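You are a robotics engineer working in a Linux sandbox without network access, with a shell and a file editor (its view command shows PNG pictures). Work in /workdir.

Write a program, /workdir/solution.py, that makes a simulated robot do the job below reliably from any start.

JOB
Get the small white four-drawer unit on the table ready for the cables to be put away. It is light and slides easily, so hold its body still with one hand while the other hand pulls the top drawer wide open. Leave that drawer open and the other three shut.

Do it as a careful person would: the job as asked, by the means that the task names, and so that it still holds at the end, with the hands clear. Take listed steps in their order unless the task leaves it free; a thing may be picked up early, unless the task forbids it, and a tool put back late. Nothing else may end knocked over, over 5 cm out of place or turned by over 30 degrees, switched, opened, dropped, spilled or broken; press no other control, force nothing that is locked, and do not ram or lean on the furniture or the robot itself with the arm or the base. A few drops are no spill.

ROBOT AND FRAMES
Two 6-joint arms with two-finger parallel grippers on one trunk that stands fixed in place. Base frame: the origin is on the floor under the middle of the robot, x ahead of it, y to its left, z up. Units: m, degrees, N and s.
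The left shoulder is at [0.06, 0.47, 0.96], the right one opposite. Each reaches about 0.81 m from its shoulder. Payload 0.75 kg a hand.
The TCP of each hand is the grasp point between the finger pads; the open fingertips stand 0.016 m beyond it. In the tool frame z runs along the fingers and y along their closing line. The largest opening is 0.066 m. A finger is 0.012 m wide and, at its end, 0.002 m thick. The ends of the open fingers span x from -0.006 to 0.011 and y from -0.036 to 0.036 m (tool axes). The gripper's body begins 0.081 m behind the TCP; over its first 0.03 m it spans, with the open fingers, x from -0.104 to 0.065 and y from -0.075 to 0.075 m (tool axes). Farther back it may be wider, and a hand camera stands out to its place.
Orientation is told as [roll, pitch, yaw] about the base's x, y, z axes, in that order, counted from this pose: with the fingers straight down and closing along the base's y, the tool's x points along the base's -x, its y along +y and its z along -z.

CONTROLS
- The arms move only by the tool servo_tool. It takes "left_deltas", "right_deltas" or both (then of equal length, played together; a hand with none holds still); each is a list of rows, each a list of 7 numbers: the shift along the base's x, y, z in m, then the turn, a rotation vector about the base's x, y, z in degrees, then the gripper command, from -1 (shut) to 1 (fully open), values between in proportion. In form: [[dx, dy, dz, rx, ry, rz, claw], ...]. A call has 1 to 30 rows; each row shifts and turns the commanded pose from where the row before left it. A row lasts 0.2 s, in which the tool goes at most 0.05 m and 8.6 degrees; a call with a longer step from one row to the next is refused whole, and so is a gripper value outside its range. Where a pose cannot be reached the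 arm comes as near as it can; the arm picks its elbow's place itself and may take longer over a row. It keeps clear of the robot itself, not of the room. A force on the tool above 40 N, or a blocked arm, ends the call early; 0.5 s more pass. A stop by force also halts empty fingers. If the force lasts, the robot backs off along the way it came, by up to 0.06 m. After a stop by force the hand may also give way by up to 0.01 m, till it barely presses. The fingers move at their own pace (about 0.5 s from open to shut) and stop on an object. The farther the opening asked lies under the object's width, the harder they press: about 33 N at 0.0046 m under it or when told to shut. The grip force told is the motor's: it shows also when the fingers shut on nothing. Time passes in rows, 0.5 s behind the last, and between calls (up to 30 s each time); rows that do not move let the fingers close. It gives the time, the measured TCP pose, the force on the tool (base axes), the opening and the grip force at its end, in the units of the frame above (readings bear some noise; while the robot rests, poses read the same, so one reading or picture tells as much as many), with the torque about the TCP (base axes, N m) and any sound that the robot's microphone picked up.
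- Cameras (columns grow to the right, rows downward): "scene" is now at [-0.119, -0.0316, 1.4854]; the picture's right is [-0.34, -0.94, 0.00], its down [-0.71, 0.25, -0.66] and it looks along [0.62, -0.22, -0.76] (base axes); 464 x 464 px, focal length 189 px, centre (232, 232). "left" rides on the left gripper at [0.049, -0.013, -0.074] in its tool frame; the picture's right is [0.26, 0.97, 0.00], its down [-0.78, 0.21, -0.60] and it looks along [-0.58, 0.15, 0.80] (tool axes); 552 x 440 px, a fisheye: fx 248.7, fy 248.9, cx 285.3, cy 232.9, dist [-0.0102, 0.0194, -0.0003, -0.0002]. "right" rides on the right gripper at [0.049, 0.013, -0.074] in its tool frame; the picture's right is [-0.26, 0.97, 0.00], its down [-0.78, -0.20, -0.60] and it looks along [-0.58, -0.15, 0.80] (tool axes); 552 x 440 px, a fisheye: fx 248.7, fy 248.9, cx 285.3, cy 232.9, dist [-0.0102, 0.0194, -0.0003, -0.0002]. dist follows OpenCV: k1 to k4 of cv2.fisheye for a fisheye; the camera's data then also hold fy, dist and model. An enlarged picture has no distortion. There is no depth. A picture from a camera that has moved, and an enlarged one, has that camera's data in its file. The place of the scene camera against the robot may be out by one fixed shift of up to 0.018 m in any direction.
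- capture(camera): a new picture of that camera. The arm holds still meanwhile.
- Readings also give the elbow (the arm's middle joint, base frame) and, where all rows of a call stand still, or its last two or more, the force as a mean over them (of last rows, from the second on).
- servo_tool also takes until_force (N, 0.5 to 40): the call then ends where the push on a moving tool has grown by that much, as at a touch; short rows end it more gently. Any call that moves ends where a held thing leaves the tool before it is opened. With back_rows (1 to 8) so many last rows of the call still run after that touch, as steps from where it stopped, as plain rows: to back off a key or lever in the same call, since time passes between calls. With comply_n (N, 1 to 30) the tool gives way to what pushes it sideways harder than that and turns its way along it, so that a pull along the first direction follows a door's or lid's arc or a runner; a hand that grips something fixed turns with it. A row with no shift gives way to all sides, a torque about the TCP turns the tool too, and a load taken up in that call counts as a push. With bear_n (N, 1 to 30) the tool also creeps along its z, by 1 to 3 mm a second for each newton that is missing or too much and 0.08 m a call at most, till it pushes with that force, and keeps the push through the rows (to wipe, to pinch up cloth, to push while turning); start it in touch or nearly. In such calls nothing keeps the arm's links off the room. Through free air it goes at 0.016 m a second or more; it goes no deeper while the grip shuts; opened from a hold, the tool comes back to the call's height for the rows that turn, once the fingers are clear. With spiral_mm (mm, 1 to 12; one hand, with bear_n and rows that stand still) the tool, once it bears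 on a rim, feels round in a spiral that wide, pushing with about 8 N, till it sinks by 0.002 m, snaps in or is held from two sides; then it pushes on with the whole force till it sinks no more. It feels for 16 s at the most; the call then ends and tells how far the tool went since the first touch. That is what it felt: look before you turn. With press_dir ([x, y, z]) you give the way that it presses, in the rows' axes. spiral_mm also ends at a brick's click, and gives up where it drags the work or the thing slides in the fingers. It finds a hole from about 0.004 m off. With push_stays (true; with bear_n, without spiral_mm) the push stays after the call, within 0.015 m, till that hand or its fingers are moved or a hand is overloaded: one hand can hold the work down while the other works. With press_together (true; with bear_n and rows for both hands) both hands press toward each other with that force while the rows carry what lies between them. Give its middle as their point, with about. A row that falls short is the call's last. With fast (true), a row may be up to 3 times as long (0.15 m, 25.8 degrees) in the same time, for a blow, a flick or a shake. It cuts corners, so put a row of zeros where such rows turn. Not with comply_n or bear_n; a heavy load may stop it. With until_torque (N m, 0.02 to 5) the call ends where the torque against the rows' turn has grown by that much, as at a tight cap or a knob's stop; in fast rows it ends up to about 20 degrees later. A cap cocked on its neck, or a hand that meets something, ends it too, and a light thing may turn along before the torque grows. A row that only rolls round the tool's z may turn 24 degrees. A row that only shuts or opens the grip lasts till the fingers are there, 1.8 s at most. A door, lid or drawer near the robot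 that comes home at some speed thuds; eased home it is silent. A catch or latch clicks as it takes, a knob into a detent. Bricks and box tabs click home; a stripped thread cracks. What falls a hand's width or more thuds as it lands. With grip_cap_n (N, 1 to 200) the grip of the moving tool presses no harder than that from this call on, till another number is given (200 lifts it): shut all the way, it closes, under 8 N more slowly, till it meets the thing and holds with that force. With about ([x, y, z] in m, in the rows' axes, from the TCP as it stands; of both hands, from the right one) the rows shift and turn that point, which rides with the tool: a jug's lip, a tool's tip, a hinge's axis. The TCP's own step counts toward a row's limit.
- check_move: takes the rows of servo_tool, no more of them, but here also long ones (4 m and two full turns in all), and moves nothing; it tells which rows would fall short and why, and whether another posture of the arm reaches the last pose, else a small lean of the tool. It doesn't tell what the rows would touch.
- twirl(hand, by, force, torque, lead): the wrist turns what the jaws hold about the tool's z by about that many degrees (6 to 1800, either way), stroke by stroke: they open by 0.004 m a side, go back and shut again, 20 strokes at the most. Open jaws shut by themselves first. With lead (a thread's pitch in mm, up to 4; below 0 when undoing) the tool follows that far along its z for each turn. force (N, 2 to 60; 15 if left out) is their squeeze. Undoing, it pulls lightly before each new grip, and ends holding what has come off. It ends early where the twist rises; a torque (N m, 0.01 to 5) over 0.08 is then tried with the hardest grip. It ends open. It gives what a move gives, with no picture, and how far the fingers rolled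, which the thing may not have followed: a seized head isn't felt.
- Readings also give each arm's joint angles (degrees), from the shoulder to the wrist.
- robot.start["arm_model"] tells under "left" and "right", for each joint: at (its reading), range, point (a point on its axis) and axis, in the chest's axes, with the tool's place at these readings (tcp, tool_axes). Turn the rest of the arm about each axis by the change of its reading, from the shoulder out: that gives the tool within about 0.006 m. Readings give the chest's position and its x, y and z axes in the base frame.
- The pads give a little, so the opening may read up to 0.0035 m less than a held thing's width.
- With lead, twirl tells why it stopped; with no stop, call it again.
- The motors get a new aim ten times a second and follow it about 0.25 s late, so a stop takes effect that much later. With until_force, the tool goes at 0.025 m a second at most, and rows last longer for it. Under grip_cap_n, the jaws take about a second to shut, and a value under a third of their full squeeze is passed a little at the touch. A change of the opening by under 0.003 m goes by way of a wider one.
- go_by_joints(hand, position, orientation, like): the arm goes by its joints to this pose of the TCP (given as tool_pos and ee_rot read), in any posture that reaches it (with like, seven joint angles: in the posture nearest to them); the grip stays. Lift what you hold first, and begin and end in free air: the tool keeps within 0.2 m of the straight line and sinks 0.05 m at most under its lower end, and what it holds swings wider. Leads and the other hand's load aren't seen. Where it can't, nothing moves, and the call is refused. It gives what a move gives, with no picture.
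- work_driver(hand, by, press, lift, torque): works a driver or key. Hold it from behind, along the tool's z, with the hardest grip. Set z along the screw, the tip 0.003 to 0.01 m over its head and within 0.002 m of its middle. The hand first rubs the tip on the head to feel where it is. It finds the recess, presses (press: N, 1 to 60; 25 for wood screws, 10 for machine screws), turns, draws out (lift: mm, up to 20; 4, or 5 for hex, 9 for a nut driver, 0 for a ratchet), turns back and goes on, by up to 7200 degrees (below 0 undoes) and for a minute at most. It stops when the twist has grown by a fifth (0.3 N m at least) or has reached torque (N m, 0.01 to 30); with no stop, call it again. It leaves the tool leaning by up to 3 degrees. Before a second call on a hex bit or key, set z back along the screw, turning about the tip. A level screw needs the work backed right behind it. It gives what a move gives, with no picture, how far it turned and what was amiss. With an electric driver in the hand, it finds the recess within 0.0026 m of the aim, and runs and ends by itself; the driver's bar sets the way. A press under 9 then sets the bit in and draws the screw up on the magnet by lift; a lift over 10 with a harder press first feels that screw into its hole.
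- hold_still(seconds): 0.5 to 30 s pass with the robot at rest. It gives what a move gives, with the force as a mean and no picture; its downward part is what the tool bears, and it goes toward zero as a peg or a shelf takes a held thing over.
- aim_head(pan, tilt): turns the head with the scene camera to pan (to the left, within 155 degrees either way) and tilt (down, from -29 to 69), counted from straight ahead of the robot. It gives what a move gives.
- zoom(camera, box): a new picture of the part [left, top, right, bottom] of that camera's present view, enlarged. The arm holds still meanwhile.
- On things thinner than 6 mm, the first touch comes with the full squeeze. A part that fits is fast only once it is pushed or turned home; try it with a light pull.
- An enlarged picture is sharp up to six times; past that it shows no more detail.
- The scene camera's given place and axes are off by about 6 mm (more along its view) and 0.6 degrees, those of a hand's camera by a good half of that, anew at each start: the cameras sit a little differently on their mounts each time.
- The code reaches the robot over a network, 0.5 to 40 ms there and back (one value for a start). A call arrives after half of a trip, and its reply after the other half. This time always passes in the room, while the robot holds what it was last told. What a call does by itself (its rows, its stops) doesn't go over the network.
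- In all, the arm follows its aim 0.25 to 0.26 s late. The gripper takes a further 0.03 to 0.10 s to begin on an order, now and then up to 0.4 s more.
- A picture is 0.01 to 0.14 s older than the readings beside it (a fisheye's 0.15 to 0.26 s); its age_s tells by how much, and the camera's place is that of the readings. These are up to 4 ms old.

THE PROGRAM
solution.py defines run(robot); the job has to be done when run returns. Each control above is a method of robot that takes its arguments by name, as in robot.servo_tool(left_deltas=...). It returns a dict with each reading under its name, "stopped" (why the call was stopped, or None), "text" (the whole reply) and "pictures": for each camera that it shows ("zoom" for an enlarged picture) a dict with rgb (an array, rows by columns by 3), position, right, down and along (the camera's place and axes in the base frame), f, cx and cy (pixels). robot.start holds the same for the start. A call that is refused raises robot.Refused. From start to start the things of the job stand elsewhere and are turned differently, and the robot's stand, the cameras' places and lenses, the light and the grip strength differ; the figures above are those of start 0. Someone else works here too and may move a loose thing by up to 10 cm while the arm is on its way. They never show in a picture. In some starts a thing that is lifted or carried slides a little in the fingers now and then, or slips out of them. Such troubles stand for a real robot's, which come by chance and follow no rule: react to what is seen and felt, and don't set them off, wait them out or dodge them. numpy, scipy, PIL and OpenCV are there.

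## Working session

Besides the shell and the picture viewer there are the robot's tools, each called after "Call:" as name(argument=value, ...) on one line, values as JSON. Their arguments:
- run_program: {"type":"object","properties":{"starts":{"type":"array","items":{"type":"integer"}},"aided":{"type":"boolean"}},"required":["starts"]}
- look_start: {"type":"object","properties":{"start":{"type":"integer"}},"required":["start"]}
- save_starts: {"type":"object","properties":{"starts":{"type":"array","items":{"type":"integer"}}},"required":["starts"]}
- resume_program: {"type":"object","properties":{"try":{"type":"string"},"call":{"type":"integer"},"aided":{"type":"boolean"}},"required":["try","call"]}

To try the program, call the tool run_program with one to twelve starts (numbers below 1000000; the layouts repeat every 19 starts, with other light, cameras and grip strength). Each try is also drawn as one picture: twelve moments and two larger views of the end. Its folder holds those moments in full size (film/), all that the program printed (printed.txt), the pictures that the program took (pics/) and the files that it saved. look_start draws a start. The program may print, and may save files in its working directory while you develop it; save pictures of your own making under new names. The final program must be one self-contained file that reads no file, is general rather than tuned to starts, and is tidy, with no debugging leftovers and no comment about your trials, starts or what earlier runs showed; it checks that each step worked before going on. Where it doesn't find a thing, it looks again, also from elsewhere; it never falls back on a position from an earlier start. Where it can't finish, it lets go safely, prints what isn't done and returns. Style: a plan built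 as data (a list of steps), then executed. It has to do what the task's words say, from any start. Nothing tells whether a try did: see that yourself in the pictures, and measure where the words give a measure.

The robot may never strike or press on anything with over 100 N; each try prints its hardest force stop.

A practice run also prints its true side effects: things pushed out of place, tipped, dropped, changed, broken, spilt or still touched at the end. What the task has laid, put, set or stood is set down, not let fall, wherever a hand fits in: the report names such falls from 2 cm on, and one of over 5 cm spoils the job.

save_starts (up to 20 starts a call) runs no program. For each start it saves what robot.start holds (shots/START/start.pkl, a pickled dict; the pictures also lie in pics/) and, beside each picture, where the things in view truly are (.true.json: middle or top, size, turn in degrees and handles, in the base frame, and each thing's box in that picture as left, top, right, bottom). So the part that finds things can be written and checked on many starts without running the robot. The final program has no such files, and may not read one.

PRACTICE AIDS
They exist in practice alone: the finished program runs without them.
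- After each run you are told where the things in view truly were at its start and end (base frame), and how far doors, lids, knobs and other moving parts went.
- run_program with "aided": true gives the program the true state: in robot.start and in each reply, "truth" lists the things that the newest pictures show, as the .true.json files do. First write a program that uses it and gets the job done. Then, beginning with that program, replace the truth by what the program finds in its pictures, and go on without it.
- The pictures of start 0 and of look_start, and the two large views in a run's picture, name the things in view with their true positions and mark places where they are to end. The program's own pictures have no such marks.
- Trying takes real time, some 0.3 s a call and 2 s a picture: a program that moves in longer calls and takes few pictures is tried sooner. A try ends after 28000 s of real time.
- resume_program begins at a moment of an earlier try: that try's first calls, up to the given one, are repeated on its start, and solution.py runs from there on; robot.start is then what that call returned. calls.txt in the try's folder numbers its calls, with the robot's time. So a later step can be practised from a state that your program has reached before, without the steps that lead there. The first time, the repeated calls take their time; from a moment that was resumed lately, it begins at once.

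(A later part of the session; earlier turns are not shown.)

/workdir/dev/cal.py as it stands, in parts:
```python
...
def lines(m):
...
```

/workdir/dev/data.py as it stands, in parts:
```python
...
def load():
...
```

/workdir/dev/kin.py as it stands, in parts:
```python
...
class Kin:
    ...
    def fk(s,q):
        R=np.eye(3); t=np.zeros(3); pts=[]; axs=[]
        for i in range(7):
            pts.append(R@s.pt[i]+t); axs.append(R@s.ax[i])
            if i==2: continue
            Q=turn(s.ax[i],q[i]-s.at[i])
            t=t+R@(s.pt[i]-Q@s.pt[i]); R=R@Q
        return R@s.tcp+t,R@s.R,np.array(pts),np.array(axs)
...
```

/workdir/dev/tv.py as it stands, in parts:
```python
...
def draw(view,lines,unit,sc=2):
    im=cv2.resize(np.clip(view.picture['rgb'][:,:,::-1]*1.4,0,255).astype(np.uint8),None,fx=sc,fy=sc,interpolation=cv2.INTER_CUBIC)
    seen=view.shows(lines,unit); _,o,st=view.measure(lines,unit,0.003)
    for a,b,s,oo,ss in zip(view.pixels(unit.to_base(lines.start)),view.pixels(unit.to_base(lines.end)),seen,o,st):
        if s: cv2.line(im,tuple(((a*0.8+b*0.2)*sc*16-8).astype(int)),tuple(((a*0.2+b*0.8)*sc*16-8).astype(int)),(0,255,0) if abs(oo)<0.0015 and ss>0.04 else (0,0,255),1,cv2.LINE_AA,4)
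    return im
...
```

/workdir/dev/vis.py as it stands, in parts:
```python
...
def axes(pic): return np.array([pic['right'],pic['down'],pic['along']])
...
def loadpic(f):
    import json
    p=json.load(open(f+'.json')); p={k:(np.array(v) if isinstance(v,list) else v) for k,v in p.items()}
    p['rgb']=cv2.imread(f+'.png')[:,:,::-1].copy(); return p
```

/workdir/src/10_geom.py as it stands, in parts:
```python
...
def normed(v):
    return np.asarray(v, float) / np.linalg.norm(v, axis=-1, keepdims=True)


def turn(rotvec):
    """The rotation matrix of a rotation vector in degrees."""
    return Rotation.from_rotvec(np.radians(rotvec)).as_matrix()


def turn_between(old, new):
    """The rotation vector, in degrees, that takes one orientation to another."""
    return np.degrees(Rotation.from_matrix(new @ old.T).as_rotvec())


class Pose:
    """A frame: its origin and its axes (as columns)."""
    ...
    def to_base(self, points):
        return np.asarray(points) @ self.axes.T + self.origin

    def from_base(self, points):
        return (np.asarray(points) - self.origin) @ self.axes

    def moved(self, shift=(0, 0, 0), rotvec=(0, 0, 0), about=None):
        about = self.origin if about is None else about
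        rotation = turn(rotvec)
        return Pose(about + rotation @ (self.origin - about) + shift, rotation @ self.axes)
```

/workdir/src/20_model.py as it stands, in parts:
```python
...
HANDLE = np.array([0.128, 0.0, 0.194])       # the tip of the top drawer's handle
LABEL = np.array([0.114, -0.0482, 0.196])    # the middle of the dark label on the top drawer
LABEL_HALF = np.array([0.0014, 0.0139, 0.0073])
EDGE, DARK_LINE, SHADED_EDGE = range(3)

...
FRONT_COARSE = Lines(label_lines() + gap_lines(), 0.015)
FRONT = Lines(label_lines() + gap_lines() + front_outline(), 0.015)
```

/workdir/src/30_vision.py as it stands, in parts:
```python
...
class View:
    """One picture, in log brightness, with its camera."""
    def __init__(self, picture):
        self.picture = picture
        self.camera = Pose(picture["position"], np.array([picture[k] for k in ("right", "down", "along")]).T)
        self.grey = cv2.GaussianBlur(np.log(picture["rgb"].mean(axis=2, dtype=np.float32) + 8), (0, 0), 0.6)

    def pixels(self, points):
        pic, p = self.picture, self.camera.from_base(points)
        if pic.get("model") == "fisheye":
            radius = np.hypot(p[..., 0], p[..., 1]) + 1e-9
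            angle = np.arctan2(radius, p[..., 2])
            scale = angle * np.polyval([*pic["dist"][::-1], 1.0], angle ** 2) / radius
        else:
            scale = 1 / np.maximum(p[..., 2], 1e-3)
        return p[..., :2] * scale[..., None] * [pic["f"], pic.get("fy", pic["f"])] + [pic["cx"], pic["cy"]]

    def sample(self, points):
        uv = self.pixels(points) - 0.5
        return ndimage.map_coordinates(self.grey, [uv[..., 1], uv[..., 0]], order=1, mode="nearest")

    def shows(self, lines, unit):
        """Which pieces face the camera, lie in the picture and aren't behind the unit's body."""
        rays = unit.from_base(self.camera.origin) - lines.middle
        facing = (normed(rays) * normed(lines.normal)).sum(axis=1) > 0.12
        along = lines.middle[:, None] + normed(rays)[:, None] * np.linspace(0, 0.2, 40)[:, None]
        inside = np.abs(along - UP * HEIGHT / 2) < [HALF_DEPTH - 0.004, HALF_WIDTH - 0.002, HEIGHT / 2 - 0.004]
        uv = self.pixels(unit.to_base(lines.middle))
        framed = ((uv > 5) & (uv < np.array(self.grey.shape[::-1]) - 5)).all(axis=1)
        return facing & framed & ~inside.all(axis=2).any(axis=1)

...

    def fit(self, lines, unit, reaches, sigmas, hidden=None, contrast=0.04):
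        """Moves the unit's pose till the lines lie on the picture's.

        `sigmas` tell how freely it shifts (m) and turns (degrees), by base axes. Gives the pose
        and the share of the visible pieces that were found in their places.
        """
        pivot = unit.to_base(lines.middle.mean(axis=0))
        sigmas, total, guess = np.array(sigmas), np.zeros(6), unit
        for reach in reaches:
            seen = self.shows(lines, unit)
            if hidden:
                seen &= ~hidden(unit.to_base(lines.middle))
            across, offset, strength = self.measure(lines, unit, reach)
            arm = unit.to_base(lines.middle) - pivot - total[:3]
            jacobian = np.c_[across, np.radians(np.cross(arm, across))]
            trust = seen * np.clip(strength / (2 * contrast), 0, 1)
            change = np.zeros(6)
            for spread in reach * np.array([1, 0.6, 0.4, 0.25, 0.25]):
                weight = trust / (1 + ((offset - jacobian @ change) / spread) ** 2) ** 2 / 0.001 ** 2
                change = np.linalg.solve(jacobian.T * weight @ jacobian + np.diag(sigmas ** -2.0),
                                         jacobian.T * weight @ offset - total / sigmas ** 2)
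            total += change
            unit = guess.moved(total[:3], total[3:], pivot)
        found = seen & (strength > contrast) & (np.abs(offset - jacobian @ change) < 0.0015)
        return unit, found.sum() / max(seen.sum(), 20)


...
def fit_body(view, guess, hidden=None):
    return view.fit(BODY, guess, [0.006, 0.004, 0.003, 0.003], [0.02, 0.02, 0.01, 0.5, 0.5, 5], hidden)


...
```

```bash
cd /workdir && cat solution.py && cat dev/kin.py dev/mv.py dev/tv.py dev/data.py dev/vis.py dev/mont.py; nproc
```

```text
import numpy as np
from scipy.spatial.transform import Rotation as Rot
DOWN=np.diag([-1.,1.,-1.])
def rot_of(rpy): return Rot.from_euler('xyz',rpy,degrees=True).as_matrix()@DOWN
def rpy_of(R): return Rot.from_matrix(R@DOWN).as_euler('xyz',degrees=True)
def unit(v):
    v=np.asarray(v,float); return v/np.linalg.norm(v)
def frame(z,y):
    z=unit(z); y=np.asarray(y,float); y=unit(y-(y@z)*z)
    return np.column_stack([np.cross(y,z),y,z])
def turn(axis,deg): return Rot.from_rotvec(unit(axis)*np.radians(deg)).as_matrix()
class Kin:
    def __init__(s,start,hand):
        m=start['arm_model'][hand]
        s.at=np.array(m['at']); s.rng=np.array(m['range'])
        C=np.array(start['chest axes']).T; c=np.array(start['chest position'])
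        s.pt=np.array(m['point'])@C.T+c; s.ax=np.array(m['axis'])@C.T
        s.tcp=C@np.array(m['tcp'])+c; s.R=C@np.array(m['tool_axes']).T
    def fk(s,q):
        R=np.eye(3); t=np.zeros(3); pts=[]; axs=[]
        for i in range(7):
            pts.append(R@s.pt[i]+t); axs.append(R@s.ax[i])
            if i==2: continue
            Q=turn(s.ax[i],q[i]-s.at[i])
            t=t+R@(s.pt[i]-Q@s.pt[i]); R=R@Q
        return R@s.tcp+t,R@s.R,np.array(pts),np.array(axs)
    def ik(s,p,R,q0,it=60):
        q=np.array(q0,float)
        for _ in range(it):
            a,B,pts,axs=s.fk(q)
            e=np.r_[p-a,0.3*Rot.from_matrix(R@B.T).as_rotvec()]
            if np.linalg.norm(e)<2e-4: break
            J=np.vstack([np.cross(axs,a-pts).T,0.3*axs.T])
            dq=np.degrees(J.T@np.linalg.solve(J@J.T+1e-4*np.eye(6),e))
            q=np.clip(q+dq*min(1,25/np.abs(dq).max()),s.rng[:,0],s.rng[:,1])
        return q,np.linalg.norm(e)
np.set_printoptions(precision=4,suppress=True,linewidth=200)
class Bot:
    def __init__(s,robot):
        s.r=robot; s.now=robot.start; s.claw={'left':1,'right':1}
    def pose(s,h): return np.array(s.now[h+'_tool_pos']),rot_of(s.now[h+'_ee_rot'])
    def rows(s,d,rv,claw,step=0.03,ang=6):
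        n=int(max(1,np.ceil(np.linalg.norm(d)/step),np.ceil(np.linalg.norm(rv)/ang)))
        return [[*map(float,d/n),*map(float,rv/n),claw]]*n
    def move(s,h,p,R,claw=None,step=0.03,**kw):
        if claw is not None: s.claw[h]=claw
        a,B=s.pose(h)
        rows=s.rows(np.array(p)-a,np.degrees(Rot.from_matrix(R@B.T).as_rotvec()),s.claw[h],step)
        for i in range(0,len(rows),30):
            s.now=s.r.servo_tool(**{h+'_deltas':rows[i:i+30]},**kw)
            if s.now['stopped']: break
        a,B=s.pose(h)
        print(h,'to',np.array(p),'err',a-p,np.degrees(Rot.from_matrix(B@R.T).as_rotvec()).round(1),s.now['stopped'],s.now[h+'_force'],s.now[h+'_joint angles'],s.now[h+'_grip_width'])
import pickle
def run(robot):
    b=Bot(robot)
    th={t['name']:t for t in robot.start['truth']}
    H=np.array(th['top mini drawer']['handles'][0]); y=np.radians(th['mini drawer unit']['yaw'])
    n=np.array([np.sin(y),-np.cos(y),0]); Z=np.array([0,0,1.]); t=np.cross(Z,n)
    h='right'
    log=[]
    cp,cR=b.pose(h)
    b.move('left',[0.3,0.3,1.1],DOWN)
    def go(p,R):
        nonlocal cp,cR
        rows=b.rows(np.array(p)-cp,np.degrees(Rot.from_matrix(R@cR.T).as_rotvec()),1,0.02)
        r=robot.servo_tool(right_deltas=rows); cp,cR=np.array(p),R
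        log.append((cp,cR,{k:v for k,v in r.items() if k.startswith('right')},r['stopped']))
    go(H+0.03*n+0.09*Z,DOWN)
    robot.capture(camera=h)
    go(H+0.02*n+0.07*Z+[0.02,0,0],DOWN)
    robot.capture(camera=h); robot.zoom(camera=h,box=[140,0,420,230])
    go([0.35,-0.3,1.1],DOWN)
    R=frame(-n,-Z if (np.cross(-Z,-n)[0]<0) else Z)
    go(H+0.12*n,R)
    rng=np.random.default_rng(0)
    for k in range(40):
        go(H+0.15*n+rng.uniform(-1,1,3)*[0.08,0.07,0.04]+0.02*Z,turn(rng.normal(size=3),rng.uniform(0,15))@R)
    go(H+0.2*n,R)
    for k in range(10): go(H+(0.19-0.01*k)*n,R)
    for k in range(10): go(H+(0.105+0.005*k)*n,R)
    for k in range(10): go(H+0.15*n+0.002*k*Z,R)
    for k in range(10): go(H+0.15*n+0.002*(8-k)*Z,R)
    for az,dz,dl in [(0,0,0),(0,0.03,0),(0,-0.03,0),(0,0,0.05),(-25,0,0),(-45,0,0),(20,0,0)]:
        R2=turn(Z,az)@R
        go(H-0.07*R2[:,2]+dz*Z+dl*t,R2)
        robot.capture(camera=h); robot.zoom(camera=h,box=[150,10,420,280])
    pickle.dump((robot.start,log),open('log.pkl','wb'))
import numpy as np
from scipy.spatial.transform import Rotation as Rot
DOWN=np.diag([-1.,1.,-1.])
def rot_of(rpy): return Rot.from_euler('xyz',rpy,degrees=True).as_matrix()@DOWN
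def rpy_of(R): return Rot.from_matrix(R@DOWN).as_euler('xyz',degrees=True)
def unit(v):
    v=np.asarray(v,float); return v/np.linalg.norm(v)
def frame(z,y):
    z=unit(z); y=np.asarray(y,float); y=unit(y-(y@z)*z)
    return np.column_stack([np.cross(y,z),y,z])
def turn(axis,deg): return Rot.from_rotvec(unit(axis)*np.radians(deg)).as_matrix()
class Kin:
    def __init__(s,start,hand):
        m=start['arm_model'][hand]
        s.at=np.array(m['at']); s.rng=np.array(m['range'])
        C=np.array(start['chest axes']).T; c=np.array(start['chest position'])
        s.pt=np.array(m['point'])@C.T+c; s.ax=np.array(m['axis'])@C.T
        s.tcp=C@np.array(m['tcp'])+c; s.R=C@np.array(m['tool_axes']).T
    def fk(s,q):
        R=np.eye(3); t=np.zeros(3); pts=[]; axs=[]
        for i in range(7):
            pts.append(R@s.pt[i]+t); axs.append(R@s.ax[i])
            if i==2: continue
            Q=turn(s.ax[i],q[i]-s.at[i])
            t=t+R@(s.pt[i]-Q@s.pt[i]); R=R@Q
        return R@s.tcp+t,R@s.R,np.array(pts),np.array(axs)
    def ik(s,p,R,q0,it=60):
        q=np.array(q0,float)
        for _ in range(it):
            a,B,pts,axs=s.fk(q)
            e=np.r_[p-a,0.3*Rot.from_matrix(R@B.T).as_rotvec()]
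            if np.linalg.norm(e)<2e-4: break
            J=np.vstack([np.cross(axs,a-pts).T,0.3*axs.T])
            dq=np.degrees(J.T@np.linalg.solve(J@J.T+1e-4*np.eye(6),e))
            q=np.clip(q+dq*min(1,25/np.abs(dq).max()),s.rng[:,0],s.rng[:,1])
        return q,np.linalg.norm(e)
np.set_printoptions(precision=4,suppress=True,linewidth=200)
class Bot:
    def __init__(s,robot):
        s.r=robot; s.now=robot.start; s.claw={'left':1,'right':1}
    def pose(s,h): return np.array(s.now[h+'_tool_pos']),rot_of(s.now[h+'_ee_rot'])
    def rows(s,d,rv,claw,step=0.03,ang=6):
        n=int(max(1,np.ceil(np.linalg.norm(d)/step),np.ceil(np.linalg.norm(rv)/ang)))
        return [[*map(float,d/n),*map(float,rv/n),claw]]*n
    def move(s,h,p,R,claw=None,step=0.03,**kw):
        if claw is not None: s.claw[h]=claw
        a,B=s.pose(h)
        rows=s.rows(np.array(p)-a,np.degrees(Rot.from_matrix(R@B.T).as_rotvec()),s.claw[h],step)
        for i in range(0,len(rows),30):
            s.now=s.r.servo_tool(**{h+'_deltas':rows[i:i+30]},**kw)
            if s.now['stopped']: break
        a,B=s.pose(h)
        print(h,'to',np.array(p),'err',a-p,np.degrees(Rot.from_matrix(B@R.T).as_rotvec()).round(1),s.now['stopped'],s.now[h+'_force'],s.now[h+'_joint angles'],s.now[h+'_grip_width'])
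import sys,time; sys.path.insert(0,'dev')
for f in ['10_geom','20_model','30_vision']: exec(open(f'src/{f}.py').read())
from data import *
np.set_printoptions(precision=1,suppress=True,linewidth=200)
def draw(view,lines,unit,sc=2):
    im=cv2.resize(np.clip(view.picture['rgb'][:,:,::-1]*1.4,0,255).astype(np.uint8),None,fx=sc,fy=sc,interpolation=cv2.INTER_CUBIC)
    seen=view.shows(lines,unit); _,o,st=view.measure(lines,unit,0.003)
    for a,b,s,oo,ss in zip(view.pixels(unit.to_base(lines.start)),view.pixels(unit.to_base(lines.end)),seen,o,st):
        if s: cv2.line(im,tuple(((a*0.8+b*0.2)*sc*16-8).astype(int)),tuple(((a*0.2+b*0.8)*sc*16-8).astype(int)),(0,255,0) if abs(oo)<0.0015 and ss>0.04 else (0,0,255),1,cv2.LINE_AA,4)
    return im
def head(u): return np.degrees(np.arctan2(u.axes[1,0],u.axes[0,0]))
if __name__=='__main__':
    D=load(); F={}
    for s,d in D.items():
        t=time.time(); v=View(d['wide']); C=top_candidates(v); t1=time.time()-t
        R=[fit_body(v,c) for c in C]; q=np.array([r[1] for r in R]); i=q.argmax(); u=R[i][0]
        other=max([r[1] for r in R if np.linalg.norm(v.pixels(r[0].to_base(UP*.2))-v.pixels(u.to_base(UP*.2)))>2]+[0])
        vn=View(d['near']); u2,q2=settle_body(vn,u)
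        if abs((head(u2)-d['dir']+180)%360-180)>90: u2=u2.moved(rotvec=u2.axes[:,2]*180)
        F[s]=u2
        print(s,'rank',i,'q %.2f other %.2f near %.2f'%(q[i],other,q2),(u2.origin-np.r_[d['xy'],.75])*1000,'dyaw %.1f'%((head(u2)-d['dir']+180)%360-180),'ev %.2f %.2f'%(front_evidence(vn,u2),front_evidence(vn,u2.moved(rotvec=u2.axes[:,2]*180))),'t %.1f %.1f'%(t1,time.time()-t))
    pickle.dump({s:(u.origin,u.axes) for s,u in F.items()},open('dev/F.pkl','wb'))
    cv2.imwrite('dev/m.png',np.vstack([np.hstack([draw(View(D[s]['near']),BODY,F[s],1.4) for s in r]) for r in ([1,4,5],[16,17,9])]))

    st={}
    for s,u in F.items():
        v=View(D[s]['near']); ac,o,g=v.measure(BODY,u,0.004); seen=v.shows(BODY,u)
        for i in np.nonzero(seen)[0]:
            dr=np.abs(normed(BODY.end[i]-BODY.start[i])); key=(int(BODY.kind[i]),)+tuple(np.round(np.abs(BODY.middle[i])*(1-dr),4).tolist())
            st.setdefault(key,[]).append((o[i]*np.sign(ac[i]@(u.axes@(UP if dr[2]<.5 else BODY.middle[i]*[1,0,0]))),g[i]))
    for t,v in st.items():
        v=np.array(v); print(t,len(v),'off %.2f'%(np.median(v[:,0])*1000),'str %.3f'%np.median(v[:,1]),'ok %.2f'%np.mean((np.abs(v[:,0])<.0015)&(v[:,1]>.04)))
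import pickle,glob,re,numpy as np
def load():
    D={}
    for f in sorted(glob.glob('/workdir/runs/00[56]_start*/**/data.pkl',recursive=True)):
        s=int(re.search(r'start(\d+)',f).group(1)); d=pickle.load(open(f,'rb'))
        u=[t for t in d['truth'] if t['name']=='mini drawer unit'][0]
        d['xy']=np.array(u['centre'][:2]); d['dir']=(u['yaw']-90+180)%360-180
        D[s]=d
    return dict(sorted(D.items()))
import numpy as np,cv2
from scipy.spatial.transform import Rotation as Rot
def pix(pic,P):
    """camera coords -> pixels"""
    if pic.get('model')=='fisheye':
        r=np.hypot(P[...,0],P[...,1])+1e-9; th=np.arctan2(r,P[...,2]); k=pic['dist']
        d=th*(1+k[0]*th**2+k[1]*th**4+k[2]*th**6+k[3]*th**8)/r
        return np.stack([pic['cx']+pic['f']*d*P[...,0],pic['cy']+pic['fy']*d*P[...,1]],-1)
    return np.stack([pic['cx']+pic['f']*P[...,0]/P[...,2],pic['cy']+pic.get('fy',pic['f'])*P[...,1]/P[...,2]],-1)
def axes(pic): return np.array([pic['right'],pic['down'],pic['along']])
def project(pic,X): return pix(pic,(np.asarray(X)-pic['position'])@axes(pic).T)
def Rz(d):
    c,s=np.cos(np.radians(d)),np.sin(np.radians(d)); return np.array([[c,-s,0],[s,c,0],[0,0,1.]])
def rect(pic,R,t,o,a,b,na,nb,res):
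    A,B=np.meshgrid(np.arange(na)*res,np.arange(nb)*res)
    X=np.array(o)+A[...,None]*np.array(a)+B[...,None]*np.array(b)
    uv=project(pic,X@R.T+t).astype(np.float32)-0.5
    return cv2.remap(pic['rgb'][:,:,::-1],uv[...,0],uv[...,1],cv2.INTER_CUBIC)
def loadpic(f):
    import json
    p=json.load(open(f+'.json')); p={k:(np.array(v) if isinstance(v,list) else v) for k,v in p.items()}
    p['rgb']=cv2.imread(f+'.png')[:,:,::-1].copy(); return p
import sys,cv2,numpy as np
# mont.py out cols scale files...
out,cols,sc=sys.argv[1],int(sys.argv[2]),float(sys.argv[3])
ims=[cv2.imread(f) for f in sys.argv[4:]]
ims=[cv2.resize(i,None,fx=sc,fy=sc,interpolation=cv2.INTER_CUBIC if sc>1 else cv2.INTER_AREA) for i in ims]
H=max(i.shape[0] for i in ims);W=max(i.shape[1] for i in ims)
rows=(len(ims)+cols-1)//cols
M=np.zeros((rows*H,cols*W,3),np.uint8)
for k,(i,f) in enumerate(zip(ims,sys.argv[4:])):
    i=np.clip(i.astype(float)*1.35,0,255).astype(np.uint8)
    cv2.putText(i,'/'.join(f.replace('pics/','').replace('.png','').split('/')[-2:]),(3,12),0,0.4,(0,255,255),1)
    M[k//cols*H:k//cols*H+i.shape[0],k%cols*W:k%cols*W+i.shape[1]]=i
cv2.imwrite(out,M)
2
```

```bash
cd /workdir && python3 dev/mont.py dev/m2.png 4 0.8 runs/007_start20/pics/{109,112,116,119,122,125,129}_right.png runs/004_start1/pics/010_right.png && ls runs/005_start3/pics runs/007_start20/pics | head -50; cat runs/007_start20/pics/109_right.json
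```

```text
runs/005_start3/pics:
000_left.json
000_left.png
000_right.json
000_right.png
000_scene.json
000_scene.png
003_scene.json
003_scene.png
004_zoom.json
004_zoom.png
005_zoom.json
005_zoom.png

runs/007_start20/pics:
000_left.json
000_left.png
000_right.json
000_right.png
000_scene.json
000_scene.png
003_right.json
003_right.png
006_right.json
006_right.png
007_zoom.json
007_zoom.png
109_right.json
109_right.png
110_zoom.json
110_zoom.png
112_right.json
112_right.png
113_zoom.json
113_zoom.png
116_right.json
116_right.png
117_zoom.json
117_zoom.png
119_right.json
119_right.png
120_zoom.json
120_zoom.png
122_right.json
122_right.png
123_zoom.json
123_zoom.png
125_right.json
125_right.png
126_zoom.json
{"position": [0.3698, -0.2435, 0.9578], "right": [0.2725, 0.0041, 0.9621], "down": [0.7987, -0.5584, -0.2239], "along": [0.5364, 0.8295, -0.1554], "f": 248.7, "cx": 285.3, "cy": 232.9, "fy": 248.9, "dist": [-0.0102, 0.0194, -0.0003, -0.0002], "model": "fisheye", "age_s": 0.235}
```

View /workdir/dev/m2.png

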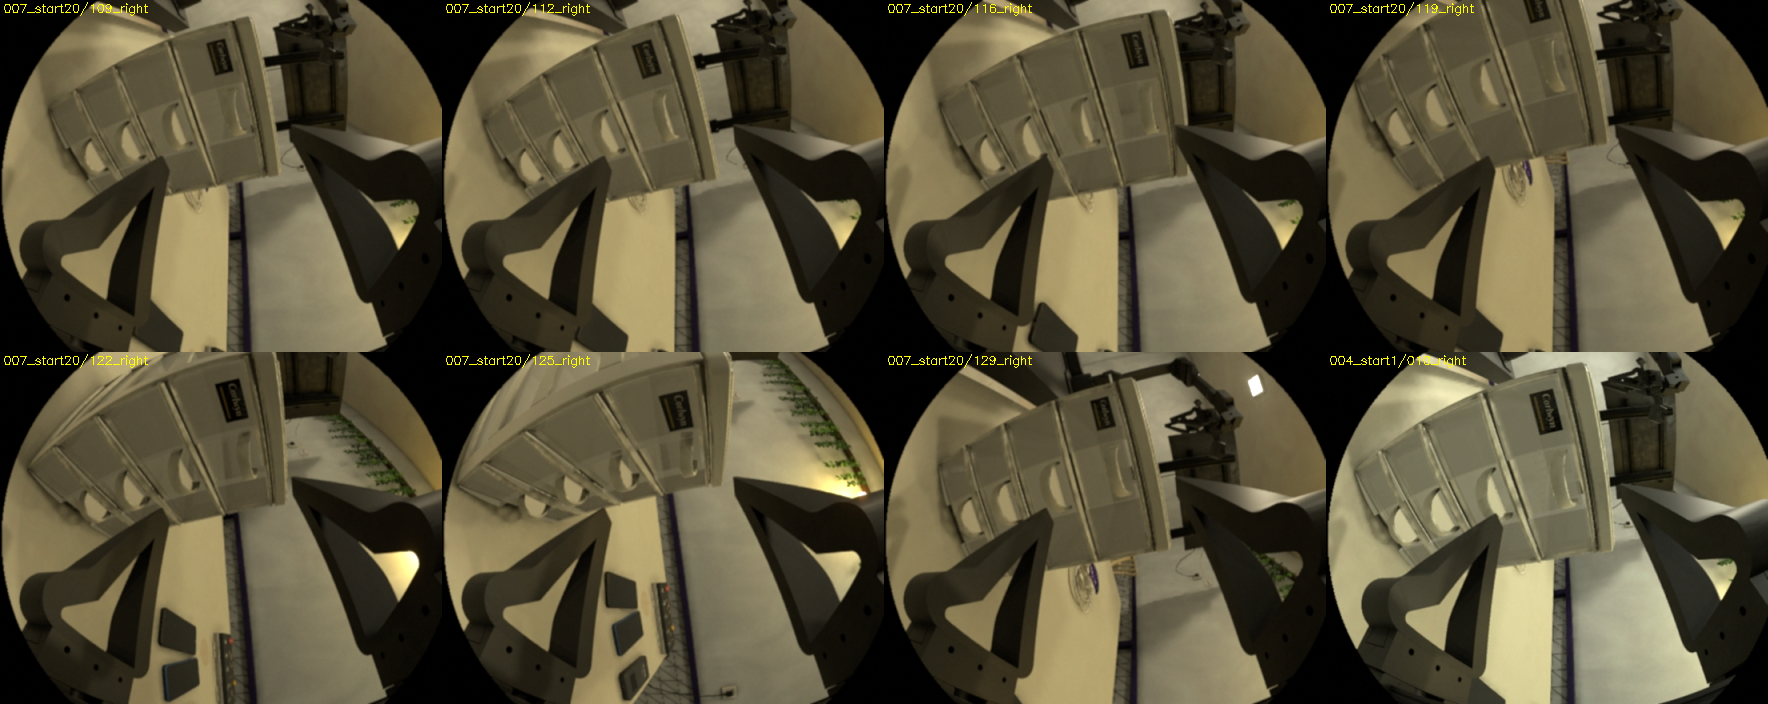

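```bash
cd /workdir && cat > dev/th.py <<'EOF'
import sys,time; sys.path.insert(0,'dev')
from tv import *
from vis import loadpic
CAM={'left':([0.049,-0.013,-0.074],[[0.26,0.97,0],[-0.78,0.21,-0.60],[-0.58,0.15,0.80]]),'right':([0.049,0.013,-0.074],[[-0.26,0.97,0],[-0.78,-0.20,-0.60],[-0.58,-0.15,0.80]])}
def tool_of(view,hand):
    p,A=CAM[hand]; A=np.array(A).T; U,_,V=np.linalg.svd(A); A=U@V
    R=view.camera.axes@A.T
    return Pose(view.camera.origin-R@np.array(p),R)
if __name__=='__main__':
    fs=['runs/007_start20/pics/%d_right'%k for k in (109,112,116,119,122,125,129)]+['runs/004_start1/pics/010_right']
    unit0=Pose([.409,.028,.75],turn(UP*-87))
    ims=[]; rng=np.random.default_rng(0)
    for f in fs:
        v=View(loadpic(f)); tool=tool_of(v,'right')
        v.hide_fingers(tool,0.066)
        res=[]
        for k in range(6):
            g=unit0.moved(rng.uniform(-1,1,3)*0.022*(k>0),rng.normal(size=3)*1.5*(k>0),unit0.to_base(HANDLE))
            t=time.time(); u,q=find_front(v,g); 
            res.append(np.r_[tool.from_base(u.to_base(HANDLE))*1000,turn_between(unit0.axes,u.axes),q*100])
        res=np.array(res); print(f,res[0],'\n   spread',np.ptp(res,axis=0),'t %.1f'%(time.time()-t))
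        im=draw(v,FRONT,u,1); im[v.covered]=im[v.covered]//2+np.array([60,0,0],np.uint8); ims.append(im)
    cv2.imwrite('dev/m.png',np.vstack([np.hstack(ims[:4]),np.hstack(ims[4:])]))
EOF
python3 - <<'EOF'
import re
p='/workdir/src/30_vision.py'; s=open(p).read()
s=s.replace('''(0, 0), 0.6)

    def pixels''','''(0, 0), 0.6)
        self.covered = np.zeros(self.grey.shape, bool)

    def cover(self, points, margin):
        """Marks the outline of these points as hiding whatever lies in line with it."""
        mask = np.zeros(self.grey.shape, np.uint8)
        hull = cv2.convexHull(np.clip(self.pixels(points), -5000, 5000).astype(np.int32))
        cv2.polylines(cv2.fillConvexPoly(mask, hull, 1), [hull], True, 1, 2 * margin)
        self.covered |= mask > 0

    def hide_fingers(self, tool, opening):
        for side in (-1, 1):
            self.cover(tool.to_base((FINGER + [0, opening / 2, 0]) * [1, side, 1]), 10)

    def is_clear(self, points):
        """Which points lie in the picture and aren't covered."""
        uv, size = self.pixels(points), np.array(self.grey.shape[::-1])
        col, row = np.moveaxis(np.clip(uv, 0, size - 1).astype(int), -1, 0)
        in_lens = normed(self.camera.from_base(points))[..., 2] > 0.52
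        return ((uv > 5) & (uv < size - 5)).all(axis=-1) & in_lens & ~self.covered[row, col]

    def pixels''')
s=s.replace('''        uv = self.pixels(unit.to_base(lines.middle))
        framed = ((uv > 5) & (uv < np.array(self.grey.shape[::-1]) - 5)).all(axis=1)
        return facing & framed & ~inside.all(axis=2).any(axis=1)''','''        return facing & self.is_clear(unit.to_base(lines.middle)) & ~inside.all(axis=2).any(axis=1)''')
s=s.replace('''            if hidden:
                seen &= ~hidden(unit.to_base(lines.middle))
''','').replace(', hidden=None','').replace(', hidden)',')')
s+='''

def label_contrast(view, unit, shifts):
    """How much darker than its surround the label's place is, with the unit moved by each of the shifts."""
    grid = np.array([[0, a, b] for a in np.linspace(-1, 1, 5) for b in (-1, 0, 1) if b or abs(a) == 1])
    inner = unit.to_base(LABEL + grid * (LABEL_HALF - 0.0025)) + shifts[:, None]
    outer = unit.to_base(LABEL + grid * (LABEL_HALF + 0.0035)) + shifts[:, None]
    contrast = np.sort(view.sample(outer) - view.sample(inner), axis=1)[:, :8].mean(axis=1)
    return contrast * view.is_clear(inner).all(axis=1)


def fit_front(view, guess):
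    """The pose of the top drawer's front in a hand camera's picture, from a guess within a few millimetres."""
    sigmas = [0.015, 0.015, 0.015, 3, 3, 3]
    unit, _ = view.fit(FRONT_COARSE, guess, [0.007, 0.005, 0.003], sigmas, contrast=0.08)
    return view.fit(FRONT, unit, [0.004, 0.003, 0.002], sigmas, contrast=0.05)


def find_front(view, guess, reach=0.045):
    """Looks for the label all round the guess, and fits the front at the likeliest places."""
    steps = np.arange(-reach, reach + 0.001, 0.003)
    shifts = np.stack(np.meshgrid(steps[::2], steps, steps, indexing="ij"), axis=-1) @ guess.axes.T
    contrast = label_contrast(view, guess, shifts.reshape(-1, 3)).reshape(shifts.shape[:3])
    peaks = (contrast == ndimage.maximum_filter(contrast, 3)) & (contrast > 0.15)
    likeliest = shifts[peaks][np.argsort(-contrast[peaks])[:5]]
    fits = [fit_front(view, guess.moved(shift)) for shift in likeliest]
    return max(fits, key=lambda fit: fit[1], default=(guess, 0.0))
'''
open(p,'w').write(s)
p='/workdir/src/20_model.py'; s=open(p).read()
s=s.replace('''EDGE, DARK_LINE''','''FINGER = np.array([[x * s + 0.002, y, z] for s in (-1, 1) for x, y, z in
                   [(0.006, 0, 0.016), (0.012, 0, -0.03), (0.012, 0.022, -0.03), (0.015, 0, -0.055), (0.015, 0.04, -0.055)]])
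EDGE, DARK_LINE''',1)
open(p,'w').write(s)
EOF
python3 dev/th.py
```

```text
runs/007_start20/pics/109_right [ 5.2  5.3 77.6 -1.4  1.4 -0.3 95.9] 
   spread [0.7 0.6 1.  1.8 0.1 0.8 2. ] t 0.5
runs/007_start20/pics/112_right [ 6.2 -4.3 66.   0.9  1.6 -0.8 98. ] 
   spread [ 1.8  0.9  6.6  4.   0.5  2.9 10.2] t 0.4
runs/007_start20/pics/116_right [ 4.2 28.4 64.4  1.2  1.8  0.2 86.7] 
   spread [ 3.5  1.6  4.3  4.7  1.   6.1 20. ] t 0.5
runs/007_start20/pics/119_right [-4.5 33.2 69.7 -0.2  1.3 -1.6 57.8] 
   spread [43.6 52.8 73.7  5.4  2.7  3.8 35.1] t 0.4
runs/007_start20/pics/122_right [ 6.4 15.5 66.3  0.8  1.2 -1.8 91.5] 
   spread [0.2 0.6 0.5 1.4 0.1 0.8 4.4] t 0.5
runs/007_start20/pics/125_right [ 3.2 14.7 67.2  1.6  0.5 -2.4 92.5] 
   spread [0.3 0.2 0.3 0.6 0.2 0.1 2. ] t 0.5
runs/007_start20/pics/129_right [ 7.6  3.3 64.4 -1.7  1.6  1.7 87.8] 
   spread [0.5 0.7 2.4 1.9 0.5 0.9 4.1] t 0.5
runs/004_start1/pics/010_right [ 3.4  5.3 43.4 -0.5  1.  -1.4 97.9] 
   spread [0.6 0.6 0.7 1.6 0.2 0.7 4.3] t 0.6
```

View /workdir/dev/m.png

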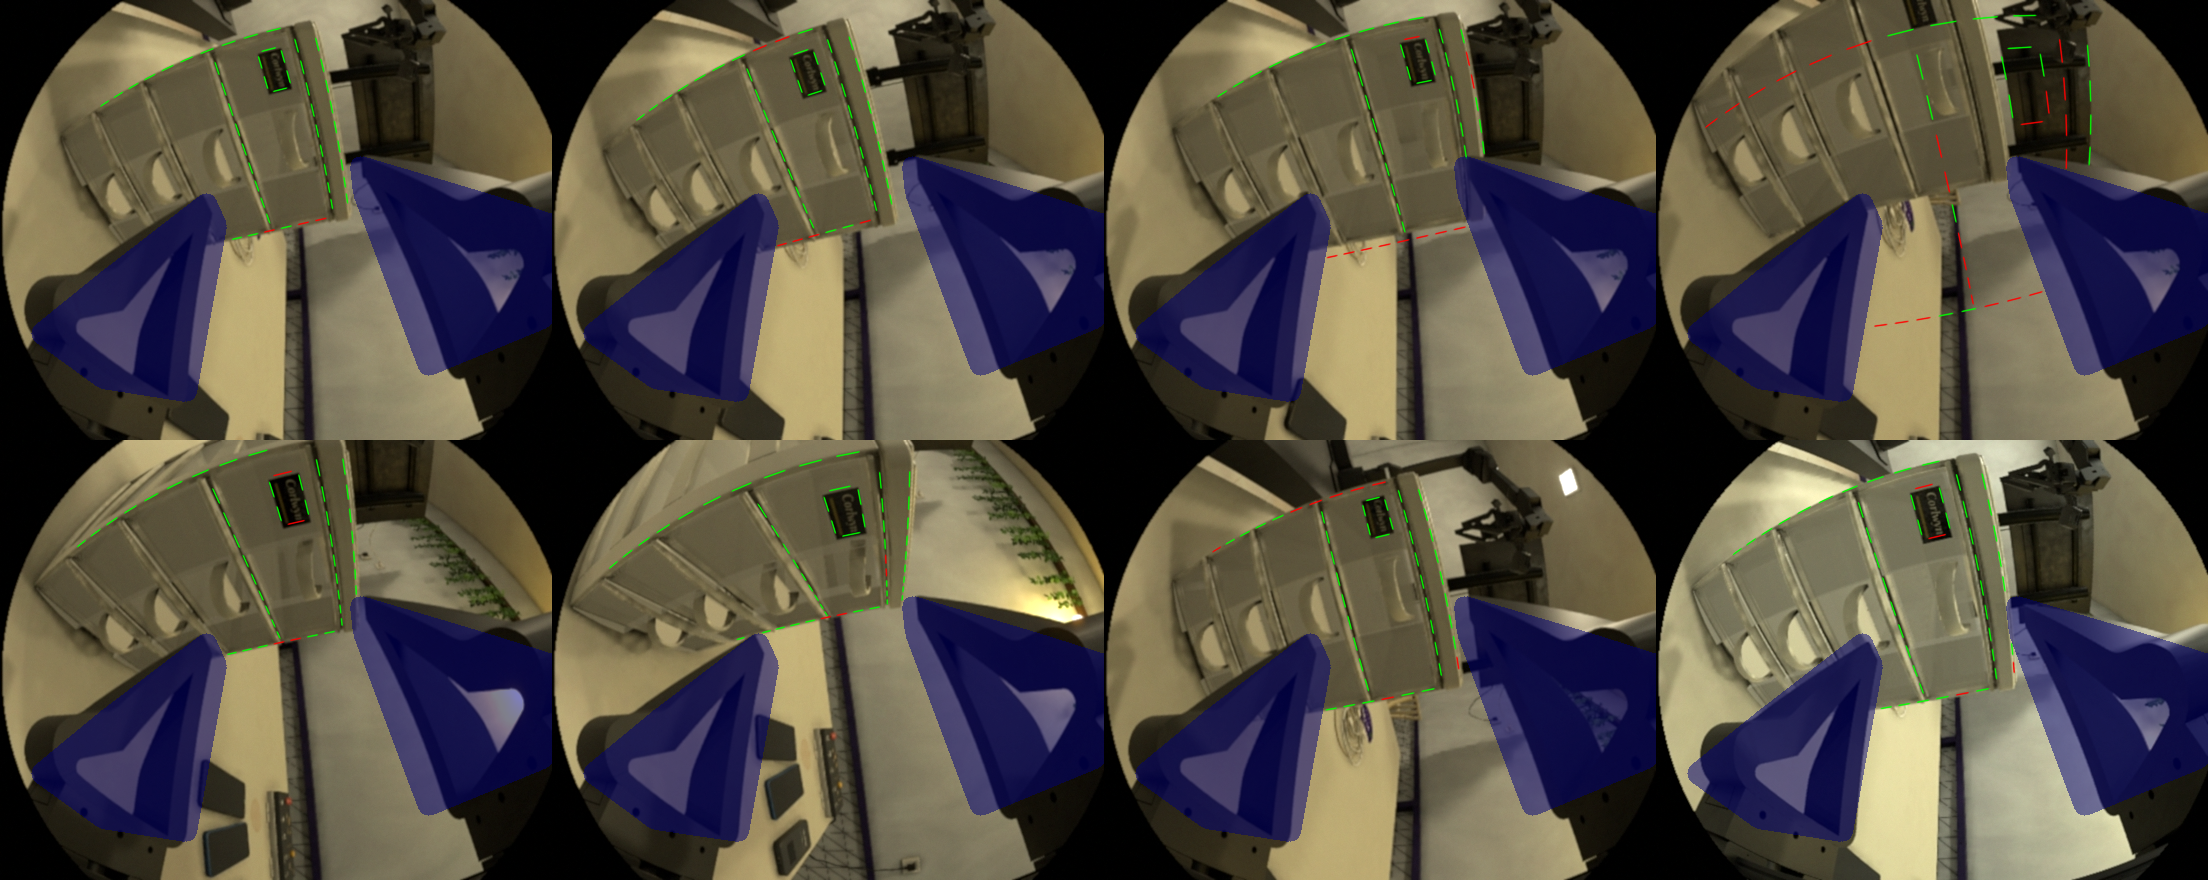

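```bash
cd /workdir && python3 - <<'EOF'
import pickle,numpy as np,sys
sys.path.insert(0,'dev')
from kin import *
np.set_printoptions(precision=4,suppress=True,linewidth=200)
for s in (0,5):
  st=pickle.load(open(f'shots/{s}/start.pkl','rb'))
  print(st['chest position'],st['chest axes'])
  for h in ('left','right'):
    k=Kin(st,h); p,R,pts,axs=k.fk(np.zeros(7)); print(h,p,'\n',R,'\n',np.c_[pts,axs],k.rng.tolist())
print([ (s,np.round(pickle.load(open(f'shots/{s}/start.pkl','rb'))['chest position'],3).tolist()) for s in range(19)])
print(st.keys())
EOF
```

```text
[0.0002, 0.0, 0.9599] [[1.0, -0.0002, 0.0], [0.0002, 1.0, 0.0], [0.0, 0.0, 1.0]]
left [0.1198 0.4699 1.7597] 
 [[ 1.      0.0009 -0.0008]
 [-0.001   1.     -0.    ]
 [ 0.0007  0.      1.    ]] 
 [[ 0.0603  0.47    0.9119  0.      0.     -1.    ]
 [ 0.0603  0.47    0.9599  0.0001  1.      0.    ]
 [ 0.0603  0.47    0.9599  0.      0.      0.    ]
 [ 0.1198  0.4699  1.2599  0.0001  1.     -0.    ]
 [ 0.1199  0.47    1.46    0.      0.     -1.    ]
 [ 0.1199  0.47    1.56    0.0002  1.      0.    ]
 [ 0.12    0.4699  1.6647  0.      0.     -1.    ]] [[-175.0, 175.0], [-104.0, 70.0], [0.0, 0.0], [2.0, 178.0], [-175.0, 175.0], [-105.0, 126.0], [-175.0, 175.0]]
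right [ 0.1196 -0.47    1.7595] 
 [[ 1.     -0.0007 -0.0007]
 [ 0.0007  1.     -0.    ]
 [ 0.0007 -0.      1.    ]] 
 [[ 0.0601 -0.47    0.9118  0.      0.      1.    ]
 [ 0.0601 -0.47    0.9599  0.0002  1.      0.    ]
 [ 0.0601 -0.47    0.9599  0.      0.      0.    ]
 [ 0.1197 -0.4701  1.2599  0.0002  1.      0.    ]
 [ 0.1197 -0.47    1.4598  0.0001  0.0001  1.    ]
 [ 0.1197 -0.47    1.5598  0.0001  1.     -0.0001]
 [ 0.1196 -0.47    1.6645  0.0001 -0.      1.    ]] [[-175.0, 175.0], [-104.0, 70.0], [0.0, 0.0], [2.0, 178.0], [-175.0, 175.0], [-105.0, 126.0], [-175.0, 175.0]]
[0.0002, 0.0, 0.96] [[1.0, 0.0, 0.0], [0.0, 1.0, 0.0], [0.0, 0.0, 1.0]]
left [0.1197 0.47   1.7598] 
 [[ 1.      0.001  -0.0007]
 [-0.001   1.     -0.    ]
 [ 0.0007  0.      1.    ]] 
 [[ 0.0602  0.47    0.912   0.      0.     -1.    ]
 [ 0.0602  0.47    0.96    0.0001  0.9999  0.    ]
 [ 0.0602  0.47    0.96    0.      0.      0.    ]
 [ 0.1198  0.47    1.26    0.0001  0.9999  0.    ]
 [ 0.1198  0.47    1.46   -0.     -0.     -1.    ]
 [ 0.1198  0.47    1.56    0.0002  1.      0.    ]
 [ 0.1198  0.47    1.6648 -0.0001  0.     -1.    ]] [[-175.0, 175.0], [-104.0, 70.0], [0.0, 0.0], [2.0, 178.0], [-175.0, 175.0], [-105.0, 126.0], [-175.0, 175.0]]
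right [ 0.1196 -0.4701  1.7598] 
 [[ 1.     -0.0007 -0.0009]
 [ 0.0008  1.     -0.0001]
 [ 0.0009  0.0001  1.    ]] 
 [[ 0.0602 -0.47    0.9119  0.      0.      1.    ]
 [ 0.0602 -0.47    0.96   -0.0001  1.0001  0.    ]
 [ 0.0602 -0.47    0.96    0.      0.      0.    ]
 [ 0.1197 -0.47    1.26   -0.0001  1.0001 -0.    ]
 [ 0.1197 -0.47    1.46   -0.     -0.      1.    ]
 [ 0.1197 -0.47    1.56   -0.      1.0001  0.    ]
 [ 0.1196 -0.47    1.6648 -0.0001 -0.      1.    ]] [[-175.0, 175.0], [-104.0, 70.0], [0.0, 0.0], [2.0, 178.0], [-175.0, 175.0], [-105.0, 126.0], [-175.0, 175.0]]
[(0, [0.0, 0.0, 0.96]), (1, [0.0, 0.0, 0.96]), (2, [-0.0, 0.0, 0.96]), (3, [-0.0, 0.0, 0.96]), (4, [0.0, -0.0, 0.96]), (5, [0.0, 0.0, 0.96]), (6, [-0.0, 0.0, 0.96]), (7, [-0.0, -0.0, 0.96]), (8, [-0.0, 0.0, 0.96]), (9, [0.0, 0.0, 0.96]), (10, [0.0, -0.0, 0.96]), (11, [0.0, 0.0, 0.96]), (12, [0.0, 0.0, 0.96]), (13, [0.0, -0.0, 0.96]), (14, [0.0, 0.0, 0.96]), (15, [0.0, -0.0, 0.96]), (16, [0.0, -0.0, 0.96]), (17, [-0.0, 0.0, 0.96]), (18, [0.0, -0.0, 0.96])]
dict_keys(['stopped', 'text', 'clock', 'left_tool_pos', 'left_ee_rot', 'left_force', 'left_ft_torque', 'left_grip_width', 'left_finger_force', 'left_joint angles', 'left_elbow', 'right_tool_pos', 'right_ee_rot', 'right_force', 'right_ft_torque', 'right_grip_width', 'right_finger_force', 'right_joint angles', 'right_elbow', 'chest position', 'chest axes', 'head pan, tilt', 'pictures', 'arm_model'])
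```

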